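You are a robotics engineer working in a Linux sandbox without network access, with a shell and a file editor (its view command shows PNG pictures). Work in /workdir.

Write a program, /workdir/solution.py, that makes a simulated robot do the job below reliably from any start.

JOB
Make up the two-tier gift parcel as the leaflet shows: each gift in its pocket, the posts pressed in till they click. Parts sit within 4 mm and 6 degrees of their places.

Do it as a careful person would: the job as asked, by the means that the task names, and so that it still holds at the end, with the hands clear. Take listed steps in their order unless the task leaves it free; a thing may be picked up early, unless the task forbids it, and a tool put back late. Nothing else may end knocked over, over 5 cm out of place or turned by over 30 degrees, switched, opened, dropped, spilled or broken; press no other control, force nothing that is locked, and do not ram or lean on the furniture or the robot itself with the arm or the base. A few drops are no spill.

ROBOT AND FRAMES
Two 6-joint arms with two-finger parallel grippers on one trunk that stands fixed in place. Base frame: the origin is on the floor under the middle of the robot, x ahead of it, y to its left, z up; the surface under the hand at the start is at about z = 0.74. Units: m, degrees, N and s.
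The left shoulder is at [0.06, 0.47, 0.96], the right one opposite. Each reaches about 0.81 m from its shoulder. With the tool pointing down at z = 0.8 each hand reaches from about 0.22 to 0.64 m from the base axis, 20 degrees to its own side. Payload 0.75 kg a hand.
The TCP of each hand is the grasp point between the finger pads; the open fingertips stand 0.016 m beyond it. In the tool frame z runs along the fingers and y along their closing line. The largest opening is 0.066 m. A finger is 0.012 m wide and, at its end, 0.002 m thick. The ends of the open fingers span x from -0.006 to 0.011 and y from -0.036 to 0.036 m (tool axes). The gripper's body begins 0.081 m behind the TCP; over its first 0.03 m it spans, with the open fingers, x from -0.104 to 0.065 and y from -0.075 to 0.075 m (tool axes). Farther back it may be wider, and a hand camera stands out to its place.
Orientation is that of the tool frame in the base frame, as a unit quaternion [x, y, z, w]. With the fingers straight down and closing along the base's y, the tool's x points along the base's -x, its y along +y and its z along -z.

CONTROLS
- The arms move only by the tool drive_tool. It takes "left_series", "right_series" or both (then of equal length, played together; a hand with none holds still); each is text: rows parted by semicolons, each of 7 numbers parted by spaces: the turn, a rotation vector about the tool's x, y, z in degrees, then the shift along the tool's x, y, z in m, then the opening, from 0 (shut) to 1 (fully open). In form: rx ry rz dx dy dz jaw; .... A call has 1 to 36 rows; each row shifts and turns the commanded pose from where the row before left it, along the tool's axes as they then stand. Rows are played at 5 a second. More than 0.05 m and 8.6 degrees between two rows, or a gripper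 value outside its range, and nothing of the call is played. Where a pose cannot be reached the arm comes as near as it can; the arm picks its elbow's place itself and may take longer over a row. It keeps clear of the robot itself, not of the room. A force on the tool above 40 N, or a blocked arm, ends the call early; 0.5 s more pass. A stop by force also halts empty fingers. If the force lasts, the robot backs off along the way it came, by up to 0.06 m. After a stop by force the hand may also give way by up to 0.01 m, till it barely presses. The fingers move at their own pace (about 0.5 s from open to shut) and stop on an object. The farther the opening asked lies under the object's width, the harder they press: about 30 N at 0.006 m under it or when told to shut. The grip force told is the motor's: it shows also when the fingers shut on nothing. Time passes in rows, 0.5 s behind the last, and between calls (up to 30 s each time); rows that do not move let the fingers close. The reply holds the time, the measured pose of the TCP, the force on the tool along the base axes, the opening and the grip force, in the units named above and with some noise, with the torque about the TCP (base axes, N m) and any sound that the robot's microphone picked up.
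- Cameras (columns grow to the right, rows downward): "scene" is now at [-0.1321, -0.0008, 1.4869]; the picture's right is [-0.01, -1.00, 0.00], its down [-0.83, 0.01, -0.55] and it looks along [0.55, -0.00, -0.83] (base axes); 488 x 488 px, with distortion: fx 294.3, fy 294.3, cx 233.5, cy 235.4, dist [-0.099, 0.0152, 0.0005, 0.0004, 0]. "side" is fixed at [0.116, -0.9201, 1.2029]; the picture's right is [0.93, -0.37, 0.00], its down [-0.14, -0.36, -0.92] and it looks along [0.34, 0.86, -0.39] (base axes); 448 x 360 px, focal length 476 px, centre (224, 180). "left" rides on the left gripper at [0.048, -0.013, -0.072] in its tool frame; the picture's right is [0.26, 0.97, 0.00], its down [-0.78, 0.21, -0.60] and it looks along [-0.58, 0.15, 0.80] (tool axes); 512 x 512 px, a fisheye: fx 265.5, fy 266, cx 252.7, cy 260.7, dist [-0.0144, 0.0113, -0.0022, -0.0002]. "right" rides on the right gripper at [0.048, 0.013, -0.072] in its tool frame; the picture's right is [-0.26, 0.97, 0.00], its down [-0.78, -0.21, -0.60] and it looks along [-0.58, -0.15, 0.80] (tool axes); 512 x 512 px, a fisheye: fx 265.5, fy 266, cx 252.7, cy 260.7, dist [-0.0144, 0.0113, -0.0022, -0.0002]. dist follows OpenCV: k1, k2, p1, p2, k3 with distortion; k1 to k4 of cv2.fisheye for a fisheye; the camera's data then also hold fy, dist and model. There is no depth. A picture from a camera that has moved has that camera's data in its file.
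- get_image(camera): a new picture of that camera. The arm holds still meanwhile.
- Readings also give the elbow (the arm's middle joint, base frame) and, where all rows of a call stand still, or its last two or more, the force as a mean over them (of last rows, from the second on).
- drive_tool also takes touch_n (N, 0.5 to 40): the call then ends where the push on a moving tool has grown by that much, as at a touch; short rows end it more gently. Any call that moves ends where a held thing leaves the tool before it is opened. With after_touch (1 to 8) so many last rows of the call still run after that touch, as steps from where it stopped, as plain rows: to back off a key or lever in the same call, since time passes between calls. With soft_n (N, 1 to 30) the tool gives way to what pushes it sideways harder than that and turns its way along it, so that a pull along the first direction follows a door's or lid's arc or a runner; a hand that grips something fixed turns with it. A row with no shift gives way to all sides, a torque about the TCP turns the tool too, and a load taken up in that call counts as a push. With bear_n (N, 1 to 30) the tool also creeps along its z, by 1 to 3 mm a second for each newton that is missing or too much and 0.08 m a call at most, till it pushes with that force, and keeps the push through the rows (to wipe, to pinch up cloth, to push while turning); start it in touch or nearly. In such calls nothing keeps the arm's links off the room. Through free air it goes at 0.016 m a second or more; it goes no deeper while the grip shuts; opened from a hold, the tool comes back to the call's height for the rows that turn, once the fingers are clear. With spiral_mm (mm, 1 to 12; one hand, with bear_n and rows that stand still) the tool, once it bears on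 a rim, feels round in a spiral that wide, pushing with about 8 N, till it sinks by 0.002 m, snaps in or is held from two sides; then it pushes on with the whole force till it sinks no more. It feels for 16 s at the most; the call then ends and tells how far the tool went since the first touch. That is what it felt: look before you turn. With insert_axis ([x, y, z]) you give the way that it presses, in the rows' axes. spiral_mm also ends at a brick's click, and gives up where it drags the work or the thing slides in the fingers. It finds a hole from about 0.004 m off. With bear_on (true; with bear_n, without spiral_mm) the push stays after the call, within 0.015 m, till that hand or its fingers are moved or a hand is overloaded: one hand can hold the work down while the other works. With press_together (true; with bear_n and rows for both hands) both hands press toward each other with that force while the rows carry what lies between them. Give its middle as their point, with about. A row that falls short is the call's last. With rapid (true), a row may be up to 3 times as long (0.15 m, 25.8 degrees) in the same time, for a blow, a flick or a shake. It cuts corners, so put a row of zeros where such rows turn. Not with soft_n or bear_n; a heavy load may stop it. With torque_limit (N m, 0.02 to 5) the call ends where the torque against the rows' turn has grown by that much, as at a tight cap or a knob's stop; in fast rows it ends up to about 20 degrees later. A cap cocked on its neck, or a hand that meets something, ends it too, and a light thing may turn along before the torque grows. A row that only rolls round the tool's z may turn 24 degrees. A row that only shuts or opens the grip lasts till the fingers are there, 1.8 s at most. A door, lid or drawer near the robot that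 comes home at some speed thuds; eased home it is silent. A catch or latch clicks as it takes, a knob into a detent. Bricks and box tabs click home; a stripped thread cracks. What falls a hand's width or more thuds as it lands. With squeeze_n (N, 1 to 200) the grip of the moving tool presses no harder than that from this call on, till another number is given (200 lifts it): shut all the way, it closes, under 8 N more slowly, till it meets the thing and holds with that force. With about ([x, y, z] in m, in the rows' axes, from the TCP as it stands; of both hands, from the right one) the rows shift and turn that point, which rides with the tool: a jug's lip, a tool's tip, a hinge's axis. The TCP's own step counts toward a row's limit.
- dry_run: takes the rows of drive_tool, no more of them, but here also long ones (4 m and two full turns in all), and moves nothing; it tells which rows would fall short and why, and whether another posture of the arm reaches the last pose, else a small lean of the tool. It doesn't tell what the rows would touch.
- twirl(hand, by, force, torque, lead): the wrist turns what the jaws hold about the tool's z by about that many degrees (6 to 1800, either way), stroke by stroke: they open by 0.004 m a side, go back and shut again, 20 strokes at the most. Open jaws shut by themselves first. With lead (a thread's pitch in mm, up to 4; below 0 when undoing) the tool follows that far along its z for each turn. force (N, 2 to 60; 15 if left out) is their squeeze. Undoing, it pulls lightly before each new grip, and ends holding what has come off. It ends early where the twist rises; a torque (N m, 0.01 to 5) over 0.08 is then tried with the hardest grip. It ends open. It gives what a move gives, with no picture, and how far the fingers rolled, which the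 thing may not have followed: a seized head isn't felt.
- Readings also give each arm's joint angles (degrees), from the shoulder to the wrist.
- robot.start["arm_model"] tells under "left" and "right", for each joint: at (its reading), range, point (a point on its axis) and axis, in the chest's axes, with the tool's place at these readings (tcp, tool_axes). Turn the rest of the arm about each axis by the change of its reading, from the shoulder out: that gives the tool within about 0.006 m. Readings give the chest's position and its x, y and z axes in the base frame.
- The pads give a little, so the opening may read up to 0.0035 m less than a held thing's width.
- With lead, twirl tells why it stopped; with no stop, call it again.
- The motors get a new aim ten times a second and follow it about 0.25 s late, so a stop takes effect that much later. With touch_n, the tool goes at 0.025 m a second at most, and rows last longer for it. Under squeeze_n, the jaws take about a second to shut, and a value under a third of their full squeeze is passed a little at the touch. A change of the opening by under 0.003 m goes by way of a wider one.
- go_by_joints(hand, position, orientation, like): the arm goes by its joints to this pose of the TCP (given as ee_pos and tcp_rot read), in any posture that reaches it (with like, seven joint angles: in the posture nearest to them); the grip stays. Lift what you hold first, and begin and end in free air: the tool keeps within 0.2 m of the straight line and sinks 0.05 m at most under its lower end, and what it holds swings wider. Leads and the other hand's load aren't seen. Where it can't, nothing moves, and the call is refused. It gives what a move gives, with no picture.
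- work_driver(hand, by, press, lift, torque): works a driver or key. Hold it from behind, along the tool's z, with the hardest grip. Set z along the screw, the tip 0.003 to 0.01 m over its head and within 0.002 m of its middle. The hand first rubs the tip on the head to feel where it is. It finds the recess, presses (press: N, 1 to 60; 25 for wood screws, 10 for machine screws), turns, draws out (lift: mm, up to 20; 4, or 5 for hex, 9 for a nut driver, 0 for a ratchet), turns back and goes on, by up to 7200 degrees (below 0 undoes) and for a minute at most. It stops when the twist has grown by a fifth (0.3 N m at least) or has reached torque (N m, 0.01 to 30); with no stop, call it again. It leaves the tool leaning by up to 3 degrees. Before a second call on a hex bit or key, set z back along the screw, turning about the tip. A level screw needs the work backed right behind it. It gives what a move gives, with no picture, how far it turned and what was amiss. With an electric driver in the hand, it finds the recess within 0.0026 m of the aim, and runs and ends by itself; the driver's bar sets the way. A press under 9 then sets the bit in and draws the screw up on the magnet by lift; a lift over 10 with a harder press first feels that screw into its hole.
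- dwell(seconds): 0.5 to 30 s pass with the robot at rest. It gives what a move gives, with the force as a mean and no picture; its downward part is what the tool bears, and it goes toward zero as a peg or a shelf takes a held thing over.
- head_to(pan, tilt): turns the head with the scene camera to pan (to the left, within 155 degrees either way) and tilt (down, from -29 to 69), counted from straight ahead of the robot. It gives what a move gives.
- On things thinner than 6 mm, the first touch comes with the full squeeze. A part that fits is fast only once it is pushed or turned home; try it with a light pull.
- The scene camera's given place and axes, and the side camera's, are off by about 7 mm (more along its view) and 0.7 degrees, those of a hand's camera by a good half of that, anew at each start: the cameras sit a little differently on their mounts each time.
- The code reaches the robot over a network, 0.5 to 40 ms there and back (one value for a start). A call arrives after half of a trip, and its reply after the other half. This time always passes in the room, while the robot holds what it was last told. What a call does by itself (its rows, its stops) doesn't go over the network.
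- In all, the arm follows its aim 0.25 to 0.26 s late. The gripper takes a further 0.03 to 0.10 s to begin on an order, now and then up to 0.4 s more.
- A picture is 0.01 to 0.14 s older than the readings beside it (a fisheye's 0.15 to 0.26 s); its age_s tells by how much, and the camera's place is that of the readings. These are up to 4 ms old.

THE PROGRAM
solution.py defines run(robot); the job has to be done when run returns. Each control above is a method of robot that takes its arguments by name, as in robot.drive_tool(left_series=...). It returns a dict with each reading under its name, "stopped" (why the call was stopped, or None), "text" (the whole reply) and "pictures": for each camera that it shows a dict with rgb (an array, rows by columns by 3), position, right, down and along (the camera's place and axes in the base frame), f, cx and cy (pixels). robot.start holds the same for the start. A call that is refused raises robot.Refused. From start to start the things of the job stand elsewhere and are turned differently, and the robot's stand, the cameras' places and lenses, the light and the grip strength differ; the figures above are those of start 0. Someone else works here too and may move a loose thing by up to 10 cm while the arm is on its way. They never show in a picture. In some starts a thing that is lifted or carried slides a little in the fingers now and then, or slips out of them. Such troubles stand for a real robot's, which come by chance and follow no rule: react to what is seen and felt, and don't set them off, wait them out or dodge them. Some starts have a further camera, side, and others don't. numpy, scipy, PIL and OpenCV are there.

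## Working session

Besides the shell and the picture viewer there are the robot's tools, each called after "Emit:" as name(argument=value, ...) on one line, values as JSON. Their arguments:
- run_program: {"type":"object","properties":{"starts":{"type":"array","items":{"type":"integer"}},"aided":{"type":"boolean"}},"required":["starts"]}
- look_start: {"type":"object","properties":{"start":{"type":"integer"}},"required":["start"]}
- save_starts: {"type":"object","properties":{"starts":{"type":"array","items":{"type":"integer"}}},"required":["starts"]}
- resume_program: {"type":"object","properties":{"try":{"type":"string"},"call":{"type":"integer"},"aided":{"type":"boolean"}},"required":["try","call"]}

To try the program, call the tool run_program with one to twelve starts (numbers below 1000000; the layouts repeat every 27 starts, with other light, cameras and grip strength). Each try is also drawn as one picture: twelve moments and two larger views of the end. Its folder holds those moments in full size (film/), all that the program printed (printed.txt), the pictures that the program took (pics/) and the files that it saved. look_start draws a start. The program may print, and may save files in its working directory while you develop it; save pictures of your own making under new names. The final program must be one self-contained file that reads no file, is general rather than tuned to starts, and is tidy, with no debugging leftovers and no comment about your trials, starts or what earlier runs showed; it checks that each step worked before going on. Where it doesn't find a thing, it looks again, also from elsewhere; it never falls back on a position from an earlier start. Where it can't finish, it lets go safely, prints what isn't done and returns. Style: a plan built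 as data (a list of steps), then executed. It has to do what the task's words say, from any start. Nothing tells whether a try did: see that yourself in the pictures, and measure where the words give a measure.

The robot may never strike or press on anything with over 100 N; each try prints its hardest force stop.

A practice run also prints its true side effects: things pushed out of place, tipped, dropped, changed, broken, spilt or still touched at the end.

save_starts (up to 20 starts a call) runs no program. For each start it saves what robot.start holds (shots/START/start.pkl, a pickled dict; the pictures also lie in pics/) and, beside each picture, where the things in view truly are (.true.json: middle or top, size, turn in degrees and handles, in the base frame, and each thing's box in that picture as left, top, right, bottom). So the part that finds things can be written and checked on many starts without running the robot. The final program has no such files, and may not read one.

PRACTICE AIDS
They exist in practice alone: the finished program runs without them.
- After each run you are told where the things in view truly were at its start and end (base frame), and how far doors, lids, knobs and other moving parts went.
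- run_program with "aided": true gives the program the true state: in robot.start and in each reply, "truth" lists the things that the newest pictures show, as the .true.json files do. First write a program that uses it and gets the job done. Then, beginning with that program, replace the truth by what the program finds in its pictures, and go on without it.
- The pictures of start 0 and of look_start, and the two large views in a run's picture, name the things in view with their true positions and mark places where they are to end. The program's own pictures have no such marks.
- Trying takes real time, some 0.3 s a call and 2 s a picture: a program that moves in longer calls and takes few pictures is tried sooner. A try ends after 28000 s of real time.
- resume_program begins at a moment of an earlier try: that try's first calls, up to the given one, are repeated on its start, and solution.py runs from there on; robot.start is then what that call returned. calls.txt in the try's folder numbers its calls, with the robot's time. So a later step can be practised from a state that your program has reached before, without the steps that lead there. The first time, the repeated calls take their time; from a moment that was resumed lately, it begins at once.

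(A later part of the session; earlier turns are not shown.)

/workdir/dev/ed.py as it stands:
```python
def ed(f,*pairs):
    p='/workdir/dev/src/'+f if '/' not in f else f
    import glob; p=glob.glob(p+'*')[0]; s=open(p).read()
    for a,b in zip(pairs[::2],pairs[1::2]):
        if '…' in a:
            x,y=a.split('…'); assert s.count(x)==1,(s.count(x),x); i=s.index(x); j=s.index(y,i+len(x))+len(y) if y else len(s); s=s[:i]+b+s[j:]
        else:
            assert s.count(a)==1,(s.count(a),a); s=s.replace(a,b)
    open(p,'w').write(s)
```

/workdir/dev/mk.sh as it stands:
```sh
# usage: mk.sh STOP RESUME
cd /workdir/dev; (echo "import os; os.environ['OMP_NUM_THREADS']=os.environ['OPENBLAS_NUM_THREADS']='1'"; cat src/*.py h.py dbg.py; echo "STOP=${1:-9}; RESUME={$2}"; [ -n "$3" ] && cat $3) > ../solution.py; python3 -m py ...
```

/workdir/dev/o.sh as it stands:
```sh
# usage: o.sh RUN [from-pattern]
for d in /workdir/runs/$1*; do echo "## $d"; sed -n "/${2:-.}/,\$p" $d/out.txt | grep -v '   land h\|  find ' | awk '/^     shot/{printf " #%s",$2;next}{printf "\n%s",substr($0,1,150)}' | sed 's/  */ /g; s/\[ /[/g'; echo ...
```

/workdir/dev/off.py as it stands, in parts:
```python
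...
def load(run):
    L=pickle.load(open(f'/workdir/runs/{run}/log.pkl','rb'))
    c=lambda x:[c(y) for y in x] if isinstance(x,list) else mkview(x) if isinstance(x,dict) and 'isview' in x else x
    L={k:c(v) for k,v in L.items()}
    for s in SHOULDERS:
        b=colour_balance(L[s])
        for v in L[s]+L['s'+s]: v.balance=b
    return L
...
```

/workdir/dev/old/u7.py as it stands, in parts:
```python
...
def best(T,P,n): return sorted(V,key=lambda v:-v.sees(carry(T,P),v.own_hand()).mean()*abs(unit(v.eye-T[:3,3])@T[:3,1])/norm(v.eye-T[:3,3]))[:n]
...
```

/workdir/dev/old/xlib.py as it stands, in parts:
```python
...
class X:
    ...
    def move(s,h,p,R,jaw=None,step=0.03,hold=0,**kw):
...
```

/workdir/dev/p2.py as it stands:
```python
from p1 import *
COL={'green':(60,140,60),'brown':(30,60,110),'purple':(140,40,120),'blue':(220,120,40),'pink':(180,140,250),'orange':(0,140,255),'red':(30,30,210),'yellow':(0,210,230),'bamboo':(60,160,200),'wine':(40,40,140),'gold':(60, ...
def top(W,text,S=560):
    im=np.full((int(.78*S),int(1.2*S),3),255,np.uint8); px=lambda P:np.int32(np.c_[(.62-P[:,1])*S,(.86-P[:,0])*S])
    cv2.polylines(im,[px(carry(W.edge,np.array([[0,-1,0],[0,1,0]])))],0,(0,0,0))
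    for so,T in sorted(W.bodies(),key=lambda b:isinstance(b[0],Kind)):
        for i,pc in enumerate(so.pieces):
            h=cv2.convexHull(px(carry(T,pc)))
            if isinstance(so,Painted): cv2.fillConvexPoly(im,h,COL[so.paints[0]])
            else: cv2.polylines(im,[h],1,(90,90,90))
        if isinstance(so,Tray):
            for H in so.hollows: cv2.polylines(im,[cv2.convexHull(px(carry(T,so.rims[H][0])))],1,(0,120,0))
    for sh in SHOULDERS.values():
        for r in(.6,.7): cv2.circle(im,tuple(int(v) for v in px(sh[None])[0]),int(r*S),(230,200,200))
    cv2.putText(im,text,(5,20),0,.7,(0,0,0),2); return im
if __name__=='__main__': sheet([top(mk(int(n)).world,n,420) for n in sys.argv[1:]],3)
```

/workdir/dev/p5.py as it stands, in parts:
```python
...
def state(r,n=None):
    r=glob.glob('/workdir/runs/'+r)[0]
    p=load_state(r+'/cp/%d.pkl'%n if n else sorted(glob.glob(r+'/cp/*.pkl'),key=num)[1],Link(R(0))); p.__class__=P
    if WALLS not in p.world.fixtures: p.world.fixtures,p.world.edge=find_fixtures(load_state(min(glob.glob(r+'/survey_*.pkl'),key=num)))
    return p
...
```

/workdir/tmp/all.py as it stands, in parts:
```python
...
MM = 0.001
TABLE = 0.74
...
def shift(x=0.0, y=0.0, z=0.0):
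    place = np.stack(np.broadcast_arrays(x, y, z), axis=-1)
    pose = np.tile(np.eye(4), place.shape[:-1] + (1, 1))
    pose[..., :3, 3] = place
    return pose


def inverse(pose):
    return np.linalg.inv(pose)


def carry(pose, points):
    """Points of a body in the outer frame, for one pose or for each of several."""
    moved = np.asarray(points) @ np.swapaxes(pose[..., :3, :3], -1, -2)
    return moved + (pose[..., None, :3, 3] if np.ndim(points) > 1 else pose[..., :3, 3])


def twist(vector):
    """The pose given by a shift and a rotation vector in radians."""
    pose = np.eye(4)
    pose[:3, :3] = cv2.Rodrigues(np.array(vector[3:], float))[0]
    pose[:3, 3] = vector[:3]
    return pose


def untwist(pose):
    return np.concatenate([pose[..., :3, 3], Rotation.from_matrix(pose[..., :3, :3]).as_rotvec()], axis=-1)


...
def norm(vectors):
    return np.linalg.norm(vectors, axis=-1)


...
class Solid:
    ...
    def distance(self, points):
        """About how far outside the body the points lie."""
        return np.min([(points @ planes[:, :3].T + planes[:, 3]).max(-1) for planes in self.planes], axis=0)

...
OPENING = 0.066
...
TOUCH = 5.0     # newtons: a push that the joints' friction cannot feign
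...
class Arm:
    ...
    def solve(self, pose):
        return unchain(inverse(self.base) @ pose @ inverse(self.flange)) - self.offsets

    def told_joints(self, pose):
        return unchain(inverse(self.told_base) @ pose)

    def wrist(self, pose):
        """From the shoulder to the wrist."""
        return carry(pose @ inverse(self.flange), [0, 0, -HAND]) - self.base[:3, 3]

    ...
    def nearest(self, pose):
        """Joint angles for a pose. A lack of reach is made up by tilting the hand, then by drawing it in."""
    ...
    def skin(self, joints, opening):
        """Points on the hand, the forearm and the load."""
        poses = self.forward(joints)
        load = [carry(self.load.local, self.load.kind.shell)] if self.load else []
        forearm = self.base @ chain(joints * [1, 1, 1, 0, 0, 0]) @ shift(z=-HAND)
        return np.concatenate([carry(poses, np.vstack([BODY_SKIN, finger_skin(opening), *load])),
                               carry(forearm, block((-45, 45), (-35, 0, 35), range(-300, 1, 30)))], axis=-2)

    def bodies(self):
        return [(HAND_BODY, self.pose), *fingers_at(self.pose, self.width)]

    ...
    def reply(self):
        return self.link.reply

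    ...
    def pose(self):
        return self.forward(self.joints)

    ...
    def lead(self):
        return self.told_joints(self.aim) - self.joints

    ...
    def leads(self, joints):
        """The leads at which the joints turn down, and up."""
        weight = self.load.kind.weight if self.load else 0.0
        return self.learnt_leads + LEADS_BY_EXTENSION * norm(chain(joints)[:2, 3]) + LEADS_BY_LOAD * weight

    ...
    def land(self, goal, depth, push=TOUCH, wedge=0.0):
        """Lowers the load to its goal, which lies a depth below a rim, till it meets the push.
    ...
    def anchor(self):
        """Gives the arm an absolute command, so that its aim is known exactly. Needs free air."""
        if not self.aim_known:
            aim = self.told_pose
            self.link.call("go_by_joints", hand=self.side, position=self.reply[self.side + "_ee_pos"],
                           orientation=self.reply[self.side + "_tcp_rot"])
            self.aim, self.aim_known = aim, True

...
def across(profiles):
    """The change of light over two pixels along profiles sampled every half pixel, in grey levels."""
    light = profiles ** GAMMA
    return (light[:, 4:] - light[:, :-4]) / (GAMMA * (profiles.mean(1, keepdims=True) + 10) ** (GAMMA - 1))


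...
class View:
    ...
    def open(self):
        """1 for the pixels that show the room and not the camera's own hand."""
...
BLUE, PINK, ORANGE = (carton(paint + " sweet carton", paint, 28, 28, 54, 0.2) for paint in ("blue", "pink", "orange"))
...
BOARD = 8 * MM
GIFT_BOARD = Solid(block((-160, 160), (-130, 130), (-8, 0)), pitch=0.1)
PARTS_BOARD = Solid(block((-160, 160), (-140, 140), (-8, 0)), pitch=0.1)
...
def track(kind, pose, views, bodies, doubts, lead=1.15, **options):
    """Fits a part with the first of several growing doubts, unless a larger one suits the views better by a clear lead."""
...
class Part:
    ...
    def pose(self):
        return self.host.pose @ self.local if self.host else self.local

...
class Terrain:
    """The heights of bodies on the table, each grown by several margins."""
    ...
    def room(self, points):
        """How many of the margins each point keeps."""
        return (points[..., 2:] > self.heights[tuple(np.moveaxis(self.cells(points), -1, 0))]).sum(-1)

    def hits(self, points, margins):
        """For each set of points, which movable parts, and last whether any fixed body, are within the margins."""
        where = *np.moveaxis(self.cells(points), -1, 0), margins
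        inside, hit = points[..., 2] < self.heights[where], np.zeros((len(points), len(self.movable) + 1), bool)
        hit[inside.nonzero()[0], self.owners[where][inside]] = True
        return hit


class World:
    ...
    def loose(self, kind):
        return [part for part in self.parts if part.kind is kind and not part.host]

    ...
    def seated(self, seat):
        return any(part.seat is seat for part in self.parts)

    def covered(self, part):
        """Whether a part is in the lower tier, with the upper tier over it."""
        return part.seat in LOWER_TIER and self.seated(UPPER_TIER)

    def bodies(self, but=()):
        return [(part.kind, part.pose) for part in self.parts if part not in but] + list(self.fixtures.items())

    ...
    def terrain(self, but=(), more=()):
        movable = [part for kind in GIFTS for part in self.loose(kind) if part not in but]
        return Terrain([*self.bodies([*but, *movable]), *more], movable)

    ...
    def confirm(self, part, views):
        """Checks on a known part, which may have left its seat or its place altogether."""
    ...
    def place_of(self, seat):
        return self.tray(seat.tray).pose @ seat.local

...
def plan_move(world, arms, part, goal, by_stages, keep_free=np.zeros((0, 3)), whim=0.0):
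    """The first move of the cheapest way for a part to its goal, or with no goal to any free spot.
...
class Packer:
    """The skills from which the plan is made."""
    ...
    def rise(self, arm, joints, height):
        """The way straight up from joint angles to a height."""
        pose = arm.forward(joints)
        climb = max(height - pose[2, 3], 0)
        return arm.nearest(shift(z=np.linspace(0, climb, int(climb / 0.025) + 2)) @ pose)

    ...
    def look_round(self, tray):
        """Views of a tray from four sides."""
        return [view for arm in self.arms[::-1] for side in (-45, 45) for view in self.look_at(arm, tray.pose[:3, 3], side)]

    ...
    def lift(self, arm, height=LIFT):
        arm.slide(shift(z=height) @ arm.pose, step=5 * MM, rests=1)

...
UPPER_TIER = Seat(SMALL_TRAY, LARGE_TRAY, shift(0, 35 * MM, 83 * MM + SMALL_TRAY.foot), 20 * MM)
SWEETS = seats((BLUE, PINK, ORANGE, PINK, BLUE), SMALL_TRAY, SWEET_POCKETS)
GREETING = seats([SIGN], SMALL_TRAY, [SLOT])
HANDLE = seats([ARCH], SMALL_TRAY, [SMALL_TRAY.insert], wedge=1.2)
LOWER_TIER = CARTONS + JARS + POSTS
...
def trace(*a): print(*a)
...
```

View /workdir/tmp/m.png

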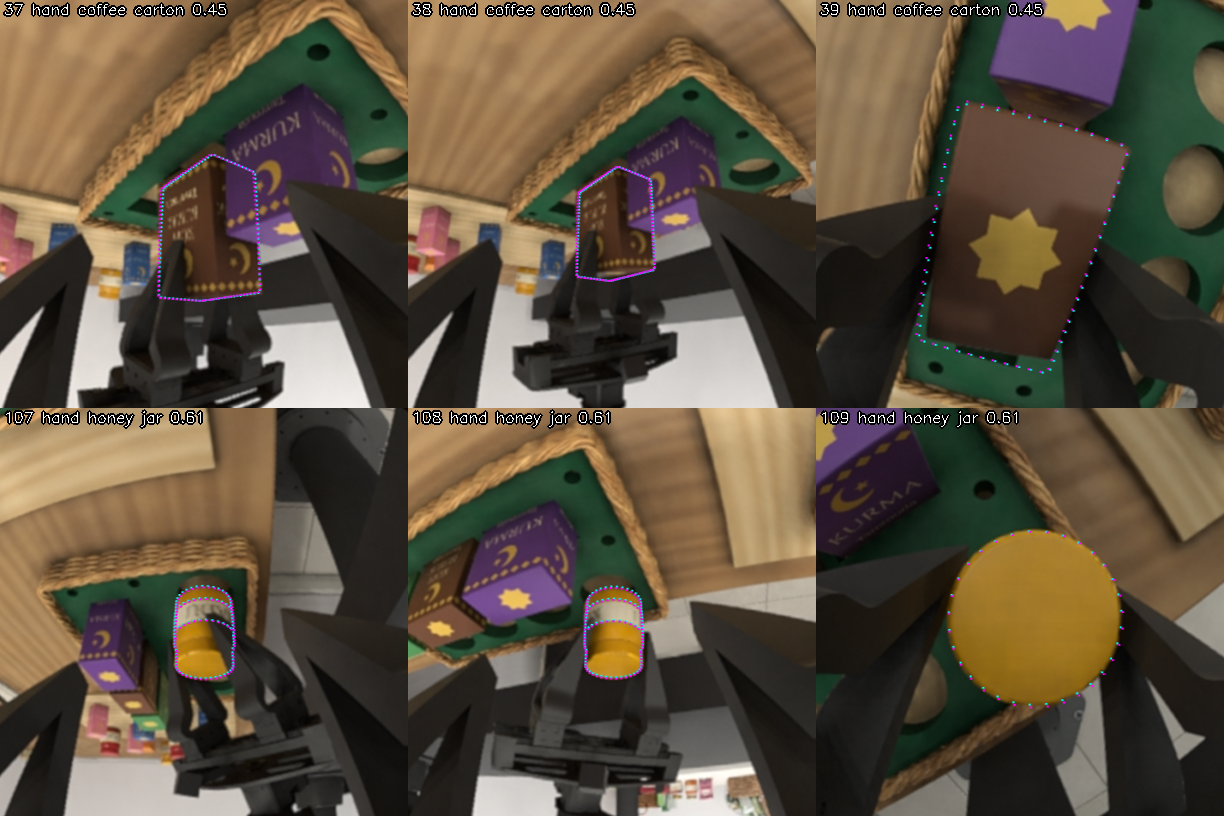

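```bash
cd /workdir/dev; cat > l1.py <<'EOF'
import glob,re,numpy as np,sys
R=[]
for f in sorted(sum([glob.glob('/workdir/runs/%s*/out.txt'%r) for r in sys.argv[1:]],[])):
    L=[];ev=[]
    for l in open(f):
        n=[float(x) for x in re.findall(r'-?\d+\.?\d*',l)]
        if l.startswith(' FILL') or l.startswith(' ASIDE') or l.startswith(' SITE'):
            m=re.findall(r'\((-?\d+) (-?\d+) l',l)[1]; ext=np.hypot(int(m[0])-60,int(m[1])-(470 if ' left ' in l else -470)); name=l.split()[1]; L=[]
        elif l.startswith('   land'): L.append(n)
        elif (l.startswith('  peck') or l.startswith('  LANDED')) and L:
            w={'jam':.9,'honey':.9,'small':2.7,'tea':.5,'coffee':.5,'date':.5}.get(name,.2)
            thr=.35-1.15*ext/1000-.08*w; free=[x[9] for x in L if x[0]>2]
            R.append((l.startswith('  peck'),ext,L[-1][0],L[-1][8],L[-1][9]-thr,max(free,default=np.nan)-thr))
            if 'LANDED' in l: L=[]
R=np.array(R); np.set_printoptions(precision=2,suppress=True)
for lo,hi in (0,520),(520,580),(580,630),(630,800):
    s=(R[:,1]>lo)&(R[:,1]<=hi); home=s&(R[:,0]==0)&(R[:,2]<-9); pk=s&(R[:,0]==1)
    print(lo,hi,'home',home.sum(),np.percentile(R[home,4],[0,10,50,90,100]),'free',np.nanpercentile(R[home,5],[10,50,90,100]),'peck',pk.sum(),np.percentile(R[pk,4],[0,10,50,90,100]) if pk.any() else '')
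EOF
python3 l1.py 039 042
```

```text
0 520 home 81 [-0.08  0.2   0.42  0.65  0.83] free [-0.04  0.07  0.22  0.36] peck 13 [0.28 0.32 0.43 0.61 0.63]
520 580 home 87 [-0.43  0.15  0.41  0.69  0.93] free [-0.19  0.07  0.2   0.48] peck 27 [-0.35 -0.15  0.18  0.61  0.88]
580 630 home 91 [-0.46  0.17  0.46  0.67  0.87] free [-0.26  0.05  0.27  0.55] peck 101 [-0.62 -0.2   0.35  0.65  0.85]
630 800 home 90 [-0.38  0.07  0.46  0.75  1.13] free [-0.26  0.12  0.3   0.53] peck 49 [-0.81 -0.21  0.21  0.52  0.7 ]
```

```bash
cd /workdir/dev; cat p5.py; sh o.sh 042_start134 | grep -B7 "no clear way\|fell short" | cut -c1-150 | head -32;  sh o.sh 042_start126 | grep -B7 "fell short" | cut -c1-150
```

```text
from p2 import *
import re
num=lambda f:int(re.findall(r'\d+',f)[-1])
def state(r,n=None):
    r=glob.glob('/workdir/runs/'+r)[0]
    p=load_state(r+'/cp/%d.pkl'%n if n else sorted(glob.glob(r+'/cp/*.pkl'),key=num)[1],Link(R(0))); p.__class__=P
    if WALLS not in p.world.fixtures: p.world.fixtures,p.world.edge=find_fixtures(load_state(min(glob.glob(r+'/survey_*.pkl'),key=num)))
    return p
if __name__=='__main__':
  for a in sys.argv[1:]:
    if a!='v': r,*n=a.split(':'); sim(state(r,*map(int,n)),a)
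 peck h-1.1 [-0.7 2.6] -0.1
 peck h-1.3 [0.2 0.4] -0.3
 LANDED honey jar short 15.1 [0.4 -0.8 15.1 -0.2 -0.1 -0.6]
Could not put the jars in the front row: the honey jar does not go in.
 in hand 1 0.54 [0.5 0.3 0.8 0.1 -0.3 0. ] w 42.0 #135
 set down, short 0.1
== CP 763 find the parts t 1189.8 cpu 147 00:03:41
Could not find the parts: the left arm finds no clear way.
--
 in hand 3 0.82 [-0.5 0.2 0.4 0.2 -0. -0.1] w 48.4 332 875 [-0.7 -1.4 -1.6] [-0.3 -0.9 -0.2] [0.6 -0.5 -0.1] #246 #247 #248
 LANDED small tray short 0.5 [0.7 0.7 0.5 -0.6 0.4 -0. ]
 sits small tray 1 0.83 [0.8 0.7 -0.1 -0. -0.1 -0. ] #249
== CP 1136 put the sweets in the small tray t 1772.9 cpu 182 00:11:41
== CP 1136 blue sweet carton t 1772.9 cpu 182 00:11:41
 FILL blue sweet carton left cost 5.2 w28 (324 166 l0 y-3) tilt 42 (390 -138 l0 y-90) tilt 42 
 refit blue sweet carton 1 0.60 [0.4 0.1 1. 0.1 -0. 1.5] #250
Could not put the sweets in the small tray: the left arm fell short.
--
 closed 26.9 of 28.0 [1.1 -2.1 0.8 -0.3 -0.2 0.2]
 in hand 1 0.41 [-1.8 -0. -0.1 0. 0.7 -0. ] w 26.9 #270
 refit small tray 1 0.62 [-0.2 0.8 0.3 0. 0. 0. ] unsettled #271
 LANDED pink sweet carton short 0.5 [1.1 -1.4 0.5 -0. 0.2 0.1]
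 sits pink sweet carton 1 0.71 [1.3 -0.4 -0.6 0.1 0.2 0.4] #272
== CP 1233 orange sweet carton t 1935.8 cpu 190 00:13:20
 FILL orange sweet carton left cost 7.1 w28 (490 380 l90 y177) tilt 42 (390 -60 l0 y0) tilt 48 
Could not put the sweets in the small tray: the left arm finds no clear way.
--
== CP 1263 put the jars in the front row t 2002.5 cpu 201 00:14:06
== CP 1263 press the posts in till they click t 2002.5 cpu 201 00:14:06
== CP 1263 check the lower tier t 2002.5 cpu 201 00:14:06
== CP 1263 set the small tray on the posts t 2002.5 cpu 201 00:14:06
== CP 1263 put the sweets in the small tray t 2002.5 cpu 201 00:14:06
 refit honey jar 1 0.45 [-0.3 -0.7 -0.5 -0.1 -0. -0.1] #194
 at grasp [-0.4 0.3 -0.6 -0. 0.3 0.1] [-0. -0.9 0.6 -0.2 -0.2 0.2] F 2.0
 closed 42.7 of 43.0 [0.3 0.4 -1. 0. 0. -0.4]
 in hand 1 0.20 [0.6 -0.3 0.5 -0. 0.4 -0. ] w 42.7 #195
 refit large tray 1 0.54 [0.7 0.1 0.3 -0. -0. 0.2] #196
 refit large tray 2 0.65 [0. -0.1 -0.1 -0. -0. 0. ] #197 #198
 in hand 3 0.57 [0.7 -2. -0.7 -0.4 -0.7 -0.3] w 42.7 260 409 [-0.4 -0. -0.1] [0.6 -0.8 -0.4] [0.3 -0. 0.6] #199 #200 #201
Could not put the jars in the front row: the right arm fell short.
```

```bash
cd /workdir/dev; cat p2.py; cat > t1.py <<'EOF'
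from p5 import *
p=state('042_start134',1233); W=p.world; a=p.arms[0]; seat=SWEETS[2]
m=plan_move(W,p.arms,W.loose(ORANGE)[0],W.place_of(seat),False); tool=m.part.pose@m.grasp.pose
print('aim',a.told_joints(a.aim)); print('grasp',a.solve(tool),norm(a.wrist(tool)[:2]))
hov=a.nearest(shift(z=np.arange(0.055,0.25,0.01))@tool); T=Terrain(W.bodies()); h=T.hits(a.skin(hov,OPENING),3)[:,-1]; print(h*1); g=hov[h.argmin()]; print(g)
s=a.told_joints(a.aim)
for H in np.arange(.78,1.2,.06):
    up,dn=p.rise(a,s,H),p.rise(a,g,H)[::-1]; ac=np.linspace(up[-1],dn[0],12); sk=a.skin(ac,.066); r=T.room(sk)<4
    print('%.2f'%H,r.any(1)*1,sk[r].mean(0),up[-1],dn[0])
p=state('042_start134',1136); W=p.world; a=p.arms[0]
for part in W.loose(BLUE):
    m=plan_move(W,p.arms,part,W.place_of(SWEETS[4]),False); tool=m.part.pose@m.grasp.pose; print(part.pose[:3,3],a.solve(shift(z=np.array([0,.03,.055]))@tool),norm(a.wrist(tool)))
p=state('042_start123',828); a=p.arms[1]; print(a.told_joints(a.aim),norm(a.wrist(a.aim)))
st=pickle.load(open('/workdir/shots/0/start.pkl','rb')); print([(j['range'],j['at']) for j in st['arm_model']['left']['joints']] if 'joints' in st['arm_model']['left'] else st['arm_model']['left'])
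EOF
python3 t1.py
```

```text
from p1 import *
COL={'green':(60,140,60),'brown':(30,60,110),'purple':(140,40,120),'blue':(220,120,40),'pink':(180,140,250),'orange':(0,140,255),'red':(30,30,210),'yellow':(0,210,230),'bamboo':(60,160,200),'wine':(40,40,140),'gold':(60,160,200)}
def top(W,text,S=560):
    im=np.full((int(.78*S),int(1.2*S),3),255,np.uint8); px=lambda P:np.int32(np.c_[(.62-P[:,1])*S,(.86-P[:,0])*S])
    cv2.polylines(im,[px(carry(W.edge,np.array([[0,-1,0],[0,1,0]])))],0,(0,0,0))
    for so,T in sorted(W.bodies(),key=lambda b:isinstance(b[0],Kind)):
        for i,pc in enumerate(so.pieces):
            h=cv2.convexHull(px(carry(T,pc)))
            if isinstance(so,Painted): cv2.fillConvexPoly(im,h,COL[so.paints[0]])
            else: cv2.polylines(im,[h],1,(90,90,90))
        if isinstance(so,Tray):
            for H in so.hollows: cv2.polylines(im,[cv2.convexHull(px(carry(T,so.rims[H][0])))],1,(0,120,0))
    for sh in SHOULDERS.values():
        for r in(.6,.7): cv2.circle(im,tuple(int(v) for v in px(sh[None])[0]),int(r*S),(230,200,200))
    cv2.putText(im,text,(5,20),0,.7,(0,0,0),2); return im
if __name__=='__main__': sheet([top(mk(int(n)).world,n,420) for n in sys.argv[1:]],3)
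aim [ -53.74   54.07   28.37  -21.17   74.34 -141.5 ]
grasp [  9.04  43.49  95.78 -52.74  62.45 -44.55] 0.44669398977586505
[1 1 1 1 1 1 1 1 1 1 1 1 1 1 1 1 1 1 1 1]
[  9.07  36.08  96.54 -50.38  66.97 -49.95]
0.78 [0 0 0 0 0 0 0 0 0 0 0 1] [0.5  0.6  0.97] [ -53.74   54.07   28.37  -21.17   74.34 -141.5 ] [  9.07  36.08  96.54 -50.38  66.97 -49.95]
0.84 [0 0 0 0 0 0 0 0 0 0 0 1] [0.5  0.6  0.99] [ -53.74   54.07   28.37  -21.17   74.34 -141.5 ] [  9.09  32.95  96.25 -49.37  69.37 -52.58]
0.90 [0 0 0 0 0 0 0 0 0 0 0 1] [0.5  0.6  1.05] [ -53.74   54.07   28.37  -21.17   74.34 -141.5 ] [  9.12  26.53  93.96 -47.4   75.64 -58.94]
0.96 [0 0 0 0 0 0 0 0 0 0 0 1] [0.5  0.6  1.11] [ -53.74   53.41   27.99  -21.13   74.76 -141.63] [  9.15  21.63  89.36 -46.11  82.67 -65.46]
1.02 [0 0 0 0 0 0 0 0 0 0 0 1] [0.5  0.6  1.17] [ -53.76   48.05   27.59  -20.95   77.02 -142.34] [  9.18  18.49  82.32 -45.65  90.31 -72.21]
1.08 [0 0 0 0 0 0 0 0 0 0 0 1] [0.5  0.6  1.23] [ -53.77   41.68   27.59  -20.62   83.12 -144.2 ] [  9.21  17.41  72.42 -46.16  98.54 -79.5 ]
1.14 [0 0 0 0 0 0 0 0 0 0 0 1] [0.5  0.6  1.29] [ -53.79   34.88   27.59  -20.47   89.64 -146.12] [  9.24  19.02  58.44 -48.06 107.65 -88.1 ]
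[0.32 0.17 0.77] [[-66.07  25.68 127.1   78.13  38.18  44.77]
 [-66.08  20.29 127.24  71.58  39.18  53.1 ]
 [-66.1   16.04 126.88  66.21  40.53  60.04]] 0.3230617405229345
[0.43 0.15 0.77] [[ -31.37   29.84  115.82 -100.06   21.93  124.23]
 [ -31.37   25.2   115.86  -88.37   21.94  111.67]
 [ -31.36   21.56  115.45  -78.48   22.7   101.02]] 0.3718573873584061
[ 46.76  39.6   41.71  -0.01  98.11 -45.18] 0.5856541317468678
{'at': [52.17, 18.08, 0.0, 72.81, -0.02, 89.86, 52.12], 'range': [[-175.0, 175.0], [-104.0, 70.0], [0.0, 0.0], [2.0, 178.0], [-175.0, 175.0], [-105.0, 126.0], [-175.0, 175.0]], 'point': [[0.06, 0.47, -0.048], [0.06, 0.47, 0.0], [0.06, 0.47, 0.0], [0.1518, 0.3517, 0.2667], [0.2745, 0.1938, 0.2636], [0.3358, 0.1148, 0.262], [0.335, 0.1159, 0.1573]], 'axis': [[0.0, 0.0, -1.0], [0.7898, 0.6133, 0.0], [0.0, 0.0, 0.0], [0.7898, 0.6133, 0.0], [-0.6132, 0.7897, 0.0156], [0.7898, 0.6133, 0.0004], [0.0077, -0.0106, 0.9999]], 'slides': [False, False, False, False, False, False, False], 'tcp': [0.3343, 0.1169, 0.0623], 'tool_axes': [[-1.0, 0.0001, 0.0069], [0.0002, 0.9999, 0.0106], [-0.0069, 0.0106, -0.9999]]}
```

```bash
cd /workdir/dev; cat > e1.py <<'EOF'
from ed import ed
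ed('j_', '''        """Joint angles that lead up, across as low as is clear, and down."""
''','''        """Joint angles that lead up, across at the lowest of the clearest heights, and down."""
        routes = []
''',
'''            if not (terrain.hits(arm.skin(across, arm.width), 3).any()…finds no clear way")
''','''            cramped = terrain.hits(np.hstack([arm.skin(across, arm.width), sunk]), 3).any(1)
            routes.append((cramped.sum(), np.r_[up[1:], across[::3], down]))
            if not cramped.any():
                break
        return min(routes, key=first)[1]
''',
'''        for part in others:
            world.confirm(part, views)
''','''        for tray in {part.host for part in others if part.seat and not world.covered(part)}:
            views += self.look_round(tray)
        for part in others:
            world.confirm(part, views)
''',
'''        astray = untwist(inverse(tool) @ arm.pose) * [1, 0, 1, 0, 1, 0]
        arm.load, part.host, part.local = part, arm, inverse(grasp.pose @ twist(astray))
''','''        arm.load, part.local, part.host = part, grasp.flush(inverse(arm.pose) @ part.pose), arm
''',
'''            short = arm.land(goal, seat.depth, wedge=seat.wedge)
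''','''            short = arm.land(goal, seat.depth, TOUCH + attempt, seat.wedge)
''',
'''            self.lift(arm)
            arm.anchor()
        else:
''','''            self.lift(arm)
            arm.anchor()
            part.local = move.grasp.flush(part.local)
        else:
''',
'''    ("set the arch in its holes", Packer.fill_all, HANDLE),
    ("check the upper tier", Packer.inspect, SWEETS + GREETING + HANDLE),
''','''    ("check the upper tier", Packer.inspect, SWEETS + GREETING),
    ("set the arch in its holes", Packer.fill_all, HANDLE),
    ("check the arch", Packer.inspect, HANDLE),
''')
ed('f_','''which only does to draw it nearer
''','''which only does to draw it nearer

    def flush(self, local):
        """The nearest pose in the tool's frame at which the part lies flush with both pads."""
        return inverse(self.pose @ twist(untwist(inverse(local @ self.pose)) * [1, 0, 1, 0, 1, 0]))
''')
ed('h_','''        """Whether a part is in the lower tier, with the upper tier over it."""
        return part.seat in LOWER_TIER and self.seated(UPPER_TIER)
''','''        """Whether a part sits under the upper tier or under the arch."""
        return self.seated(UPPER_TIER) if part.seat in LOWER_TIER else part.seat in SWEETS + GREETING and self.seated(*HANDLE)
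''',
'''    def settled(self, kind, pose):
''','''    def on_board(self, points):
        """Which points lie over a board."""
        return np.any([board.distance(carry(inverse(self.fixtures[board]), points) * [1, 1, 0] - [0, 0, BOARD / 2]) < -MM
                       for board in (GIFT_BOARD, PARTS_BOARD)], axis=0)

    def settled(self, kind, pose):
''',
'''        over = [board.distance(…axis=0).mean()
''','''        share = self.on_board(points).mean()
''',
'''        sureness, pose = track(kind, part.pose if settled is None else settled, views, screens, doubts)
''','''        floor = TABLE + BOARD * self.on_board(carry(part.pose, kind.corners)).all() - 4 * MM
        sureness, pose = track(kind, part.pose if settled is None else settled, views, screens, doubts, floor=floor)
''')
ed('g_','''def track(kind, pose, views, bodies, doubts, lead=1.15, **options):
    """Fits a part with the first of several growing doubts, unless a larger one suits the views better by a clear lead."""
''','''def track(kind, pose, views, bodies, doubts, lead=1.15, floor=0.0, **options):
    """Fits a part with the first of several growing doubts, unless a larger one leads clearly and keeps it above a floor."""
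''','''        if found[0] > lead ** rank * best[0] + 0.03:''','''        if found[0] > lead ** rank * best[0] + 0.03 and carry(found[1], kind.corners)[:, 2].min() > floor:''')
ed('d_','''    def play(self, commands''','''    def bears(self, push):
        """Whether the tool presses down so hard; the wrist can feign that, unless the shoulder is stalled too."""
        stalled = self.lead[1] > self.leads(self.joints)[1, 1] + 0.15
        return self.push > push + 7 * (not stalled)

    def play(self, commands''',
'if self.push > push - self.load.kind.weight:','if self.bears(push - self.load.kind.weight):',
'''                self.aim, self.aim_known = self.told_pose, False
''','''                trace('  TEXT',[l for l in self.reply['text'].splitlines() if 'reach' in l or 'stopped' in l],len(rows),[self.told_joints(p) for p in poses[start:start+36][::3]],self.joints)  #D
                self.aim, self.aim_known = self.told_pose, False
''')
EOF
python3 e1.py; grep -n "play(" src/*.py | cut -c1-140; sh mk.sh 99 "123:('042',789),134:('042',1136)"; grep -n "STOP" dbg.py
```

```text
src/d_arm.py:171:    def play(self, commands, rests=0, **options):
src/d_arm.py:211:        self.play(commands, rests)
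src/d_arm.py:269:            self.play(self.told_joints(self.aim) + change)
src/d_arm.py:282:        self.play([], rests)
src/j_packer.py:355:            arm.play(arm.told_joints(arm.aim) + [0, 0.3, 0.13, 0, 0, 0])
30:    try: execute(p,plan[:STOP-len(PLAN) or None])
```

Emit:
resume_program(try="042_start134", call=1136, aided=true)

```text
start 134: the program ran to its end; ended at 1774 s after 2 calls; force stops 0; side effects: none; picture: runs/043_start134/film.png
truly, at the start (base frame, m): large rattan tray middle [0.481, -0.085, 0.756], turned -96.0 degrees; tea carton middle [0.653, 0.311, 0.757], turned -71.0 degrees; coffee carton middle [0.315, -0.063, 0.778], turned -39.0 degrees; date carton middle [0.651, 0.18, 0.778], turned -11.0 degrees; small jam jar middle [0.542, 0.199, 0.776], turned -43.0 degrees; small honey jar middle [0.29, 0.356, 0.772], turned -64.0 degrees; small jam jar middle [0.392, 0.293, 0.776], turned -90.0 degrees; small honey jar middle [0.44, 0.411, 0.768], turned 41.0 degrees; small rattan tray middle [0.35, -0.465, 0.764], turned 83.0 degrees; sweet carton middle [0.426, 0.142, 0.775], turned 24.0 degrees; sweet carton middle [0.473, 0.237, 0.775], turned 150.0 degrees; sweet carton middle [0.489, 0.372, 0.754], turned 176.0 degrees; sweet carton middle [0.285, 0.088, 0.775], turned 136.0 degrees; sweet carton middle [0.321, 0.16, 0.775], turned 177.0 degrees; greeting sign middle [0.461, -0.494, 0.771], turned -89.0 degrees; rattan arch middle [0.554, -0.397, 0.8], turned -89.0 degrees
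truly, at the end (base frame, m): large rattan tray middle [0.339, -0.067, 0.756], turned -90.0 degrees; tea carton middle [0.374, -0.002, 0.784], turned -91.0 degrees; coffee carton middle [0.374, -0.068, 0.784], turned 88.0 degrees; date carton middle [0.374, -0.135, 0.784], turned -91.0 degrees; small jam jar middle [0.291, -0.098, 0.774], turned -85.0 degrees; small honey jar middle [0.29, -0.158, 0.774], turned 150.0 degrees; small jam jar middle [0.292, 0.022, 0.774], turned -123.0 degrees; small honey jar middle [0.29, -0.037, 0.774], turned -16.0 degrees; small rattan tray middle [0.373, -0.067, 0.86], turned -90.0 degrees; sweet carton middle [0.426, 0.142, 0.775], turned 24.0 degrees; sweet carton middle [0.473, 0.237, 0.775], turned 150.0 degrees; sweet carton middle [0.489, 0.372, 0.754], turned 176.0 degrees; sweet carton middle [0.505, 0.121, 0.775], turned 134.0 degrees; sweet carton middle [0.321, 0.16, 0.775], turned 177.0 degrees; greeting sign middle [0.461, -0.494, 0.771], turned -89.0 degrees; rattan arch middle [0.554, -0.397, 0.8], turned -89.0 degrees
```

Emit:
resume_program(try="042_start123", call=789, aided=true)

```text
start 123: the program ran to its end; ended at 1248 s after 2 calls; force stops 0; side effects: none; picture: runs/044_start123/film.png
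truly, at the start (base frame, m): large rattan tray middle [0.486, -0.106, 0.756], turned -88.0 degrees; tea carton middle [0.5, 0.288, 0.786], turned -148.0 degrees; coffee carton middle [0.611, 0.175, 0.786], turned 86.0 degrees; date carton middle [0.335, -0.062, 0.778], turned 146.0 degrees; small jam jar middle [0.485, 0.372, 0.768], turned 92.0 degrees; small honey jar middle [0.63, 0.281, 0.776], turned 108.0 degrees; small jam jar middle [0.595, 0.098, 0.776], turned -23.0 degrees; small honey jar middle [0.34, 0.216, 0.776], turned -96.0 degrees; small rattan tray middle [0.383, -0.404, 0.764], turned -90.0 degrees; sweet carton middle [0.356, 0.099, 0.775], turned -56.0 degrees; sweet carton middle [0.682, 0.166, 0.767], turned 99.0 degrees; sweet carton middle [0.393, 0.285, 0.775], turned 167.0 degrees; sweet carton middle [0.392, 0.377, 0.767], turned -145.0 degrees; sweet carton middle [0.694, 0.402, 0.767], turned 177.0 degrees; greeting sign middle [0.504, -0.499, 0.771], turned -90.0 degrees; rattan arch middle [0.598, -0.403, 0.8], turned -90.0 degrees
truly, at the end (base frame, m): large rattan tray middle [0.39, -0.082, 0.756], turned -90.0 degrees; tea carton middle [0.426, -0.016, 0.784], turned 90.0 degrees; coffee carton middle [0.425, -0.083, 0.784], turned 90.0 degrees; date carton middle [0.424, -0.149, 0.784], turned -90.0 degrees; small jam jar middle [0.344, 0.008, 0.774], turned 64.0 degrees; small honey jar middle [0.34, -0.173, 0.774], turned 9.0 degrees; small jam jar middle [0.341, -0.112, 0.774], turned -38.0 degrees; small honey jar middle [0.343, -0.052, 0.774], turned -101.0 degrees; small rattan tray middle [0.425, -0.083, 0.86], turned -91.0 degrees; sweet carton middle [0.437, -0.159, 0.877], turned 179.0 degrees; sweet carton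 middle [0.438, -0.045, 0.877], turned 1.0 degrees; sweet carton middle [0.437, -0.084, 0.877], turned -91.0 degrees; sweet carton middle [0.438, -0.121, 0.877], turned -90.0 degrees; sweet carton middle [0.439, -0.007, 0.877], turned 91.0 degrees; greeting sign middle [0.395, -0.082, 0.873], turned 89.0 degrees; rattan arch middle [0.599, -0.403, 0.8], turned -90.0 degrees
```

```bash
cd /workdir/dev; python3 q.py 043 044; grep -h TEXT ../runs/04[34]*/out.txt
```

```text
## 043_start134 |1138blu:L[42,42] 
  !! Traceback (most recent call last):
 
  !! File "solution.py", line 2268, in run
 
  !! try: execute(p,plan[:STOP-len(PLAN) or None])
 
  !! ~~~~~~~^^^^^^^^^^^^^^^^^^^^^^^^^^^^^^^^^
 
  !! File "solution.py", line 2189, in execute
 
  !! skill(packer, *arguments)
 
  !! ~~~~~^^^^^^^^^^^^^^^^^^^^
 
  !! File "solution.py", line 2147, in fill_all
 
  !! self.fill(seat)
 
  !! ~~~~~~~~~^^^^^^
 
  !! File "solution.py", line 2138, in fill
 
  !! return self.insert(move, seat)
 
  !! ~~~~~~~~~~~^^^^^^^^^^^^
 
  !! File "solution.py", line 2045, in insert
 
  !! self.pick(move)
 
  !! ~~~~~~~~~^^^^^^
 
  !! File "solution.py", line 1951, in pick
 
  !! self.hover_over(arm, tool)
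 
  !! ~~~~~~~~~~~~~~~^^^^^^^^^^^
 
  !! File "solution.py", line 1933, in hover_over
 
  !! self.travel(arm, hovers[Terrain(self.world.bodies()).hits(arm.skin(hovers, OPENING), 3)[:, -1].argmin()])
 
  !! ~~~~~~~~~~~^^^^^^^^^^^^^^^^^^^^^^^^^^^^^^^^^^^^^^^^^^^^^^^^^^^^^^^^^^^^^^^^^^^^^^^^^^^^^^^^^^^^^^^^^^^^^^
 
  !! File "solution.py", line 1771, in travel
 
  !! self.park(self.other(arm), more)
 
  !! ~~~~~~~~~^^^^^^^^^^^^^^^^^^^^^^^
 
  !! File "solution.py", line 1780, in park
 
  !! self.travel(arm, PARKED[arm.side], more)
 
  !! ~~~~~~~~~~~^^^^^^^^^^^^^^^^^^^^^^^^^^^^^
 
  !! File "solution.py", line 1772, in travel
 
  !! arm.follow(self.route(arm, arm.joints, joints, Terrain([*self.world.bodies([arm.load]), *more])), rests=2)
 
  !! ~~~~~~~~~~^^^^^^^^^^^^^^^^^^^^^^^^^^^^^^^^^^^^^^^^^^^^^^^^^^^^^^^^^^^^^^^^^^^^^^^^^^^
 
  !! File "solution.py", line 1762, in route
 
  !! cramped = terrain.hits(np.hstack([arm.skin(across, arm.width), sunk]), 3).any(1)
 
  !! ~~~~~~~~~^^^^^^^^^^^^^^^^^^^^^^^^^^^^^^^^^^^^^
 
 
  !! return _nx.concatenate(arrs, 1, dtype=dtype, casting=casting)
 
  !! ~~~~~~~~~~~~~~~^^^^^^^^^^^^^^^^^^^^^^^^^^^^^^^^^^^^^^^
 
  !! ValueError: all the input array dimensions except for the concatenation axis must match exactly, but along dimension 0, the array at index 0 has size 46 and the array at 
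 CP 1138 end t 1774.4 cpu 4 00:53:47
## 044_start123 
  !! Traceback (most recent call last):
 
  !! File "solution.py", line 2268, in run
 
  !! try: execute(p,plan[:STOP-len(PLAN) or None])
 
  !! ~~~~~~~^^^^^^^^^^^^^^^^^^^^^^^^^^^^^^^^^
 
  !! File "solution.py", line 2189, in execute
 
  !! skill(packer, *arguments)
 
  !! ~~~~~^^^^^^^^^^^^^^^^^^^^
 
  !! File "solution.py", line 1916, in inspect
 
  !! views = self.look_round(parts[0].host)
 
  !! File "solution.py", line 1900, in look_round
 
  !! return [view for arm in self.arms[::-1] for side in (-45, 45) for view in self.look_at(arm, tray.pose[:3, 3], side)]
 
  !! ~~~~~~~~~~~~^^^^^^^^^^^^^^^^^^^^^^^^^^^^^
 
  !! File "solution.py", line 1792, in look_at
 
  !! self.travel(arm, joints, [UNKNOWN])
 
  !! ~~~~~~~~~~~^^^^^^^^^^^^^^^^^^^^^^^^
 
  !! File "solution.py", line 1771, in travel
 
  !! self.park(self.other(arm), more)
 
  !! ~~~~~~~~~^^^^^^^^^^^^^^^^^^^^^^^
 
  !! File "solution.py", line 1780, in park
 
  !! self.travel(arm, PARKED[arm.side], more)
 
  !! ~~~~~~~~~~~^^^^^^^^^^^^^^^^^^^^^^^^^^^^^
 
  !! File "solution.py", line 1772, in travel
 
  !! arm.follow(self.route(arm, arm.joints, joints, Terrain([*self.world.bodies([arm.load]), *more])), rests=2)
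 
  !! ~~~~~~~~~~^^^^^^^^^^^^^^^^^^^^^^^^^^^^^^^^^^^^^^^^^^^^^^^^^^^^^^^^^^^^^^^^^^^^^^^^^^^
 
  !! File "solution.py", line 1762, in route
 
  !! cramped = terrain.hits(np.hstack([arm.skin(across, arm.width), sunk]), 3).any(1)
 
  !! ~~~~~~~~~^^^^^^^^^^^^^^^^^^^^^^^^^^^^^^^^^^^^^
 
 
  !! return _nx.concatenate(arrs, 1, dtype=dtype, casting=casting)
 
  !! ~~~~~~~~~~~~~~~^^^^^^^^^^^^^^^^^^^^^^^^^^^^^^^^^^^^^^^
 
  !! ValueError: all the input array dimensions except for the concatenation axis must match exactly, but along dimension 0, the array at index 0 has size 46 and the array at 
 CP 791 end t 1248.1 cpu 3 01:16:05
```

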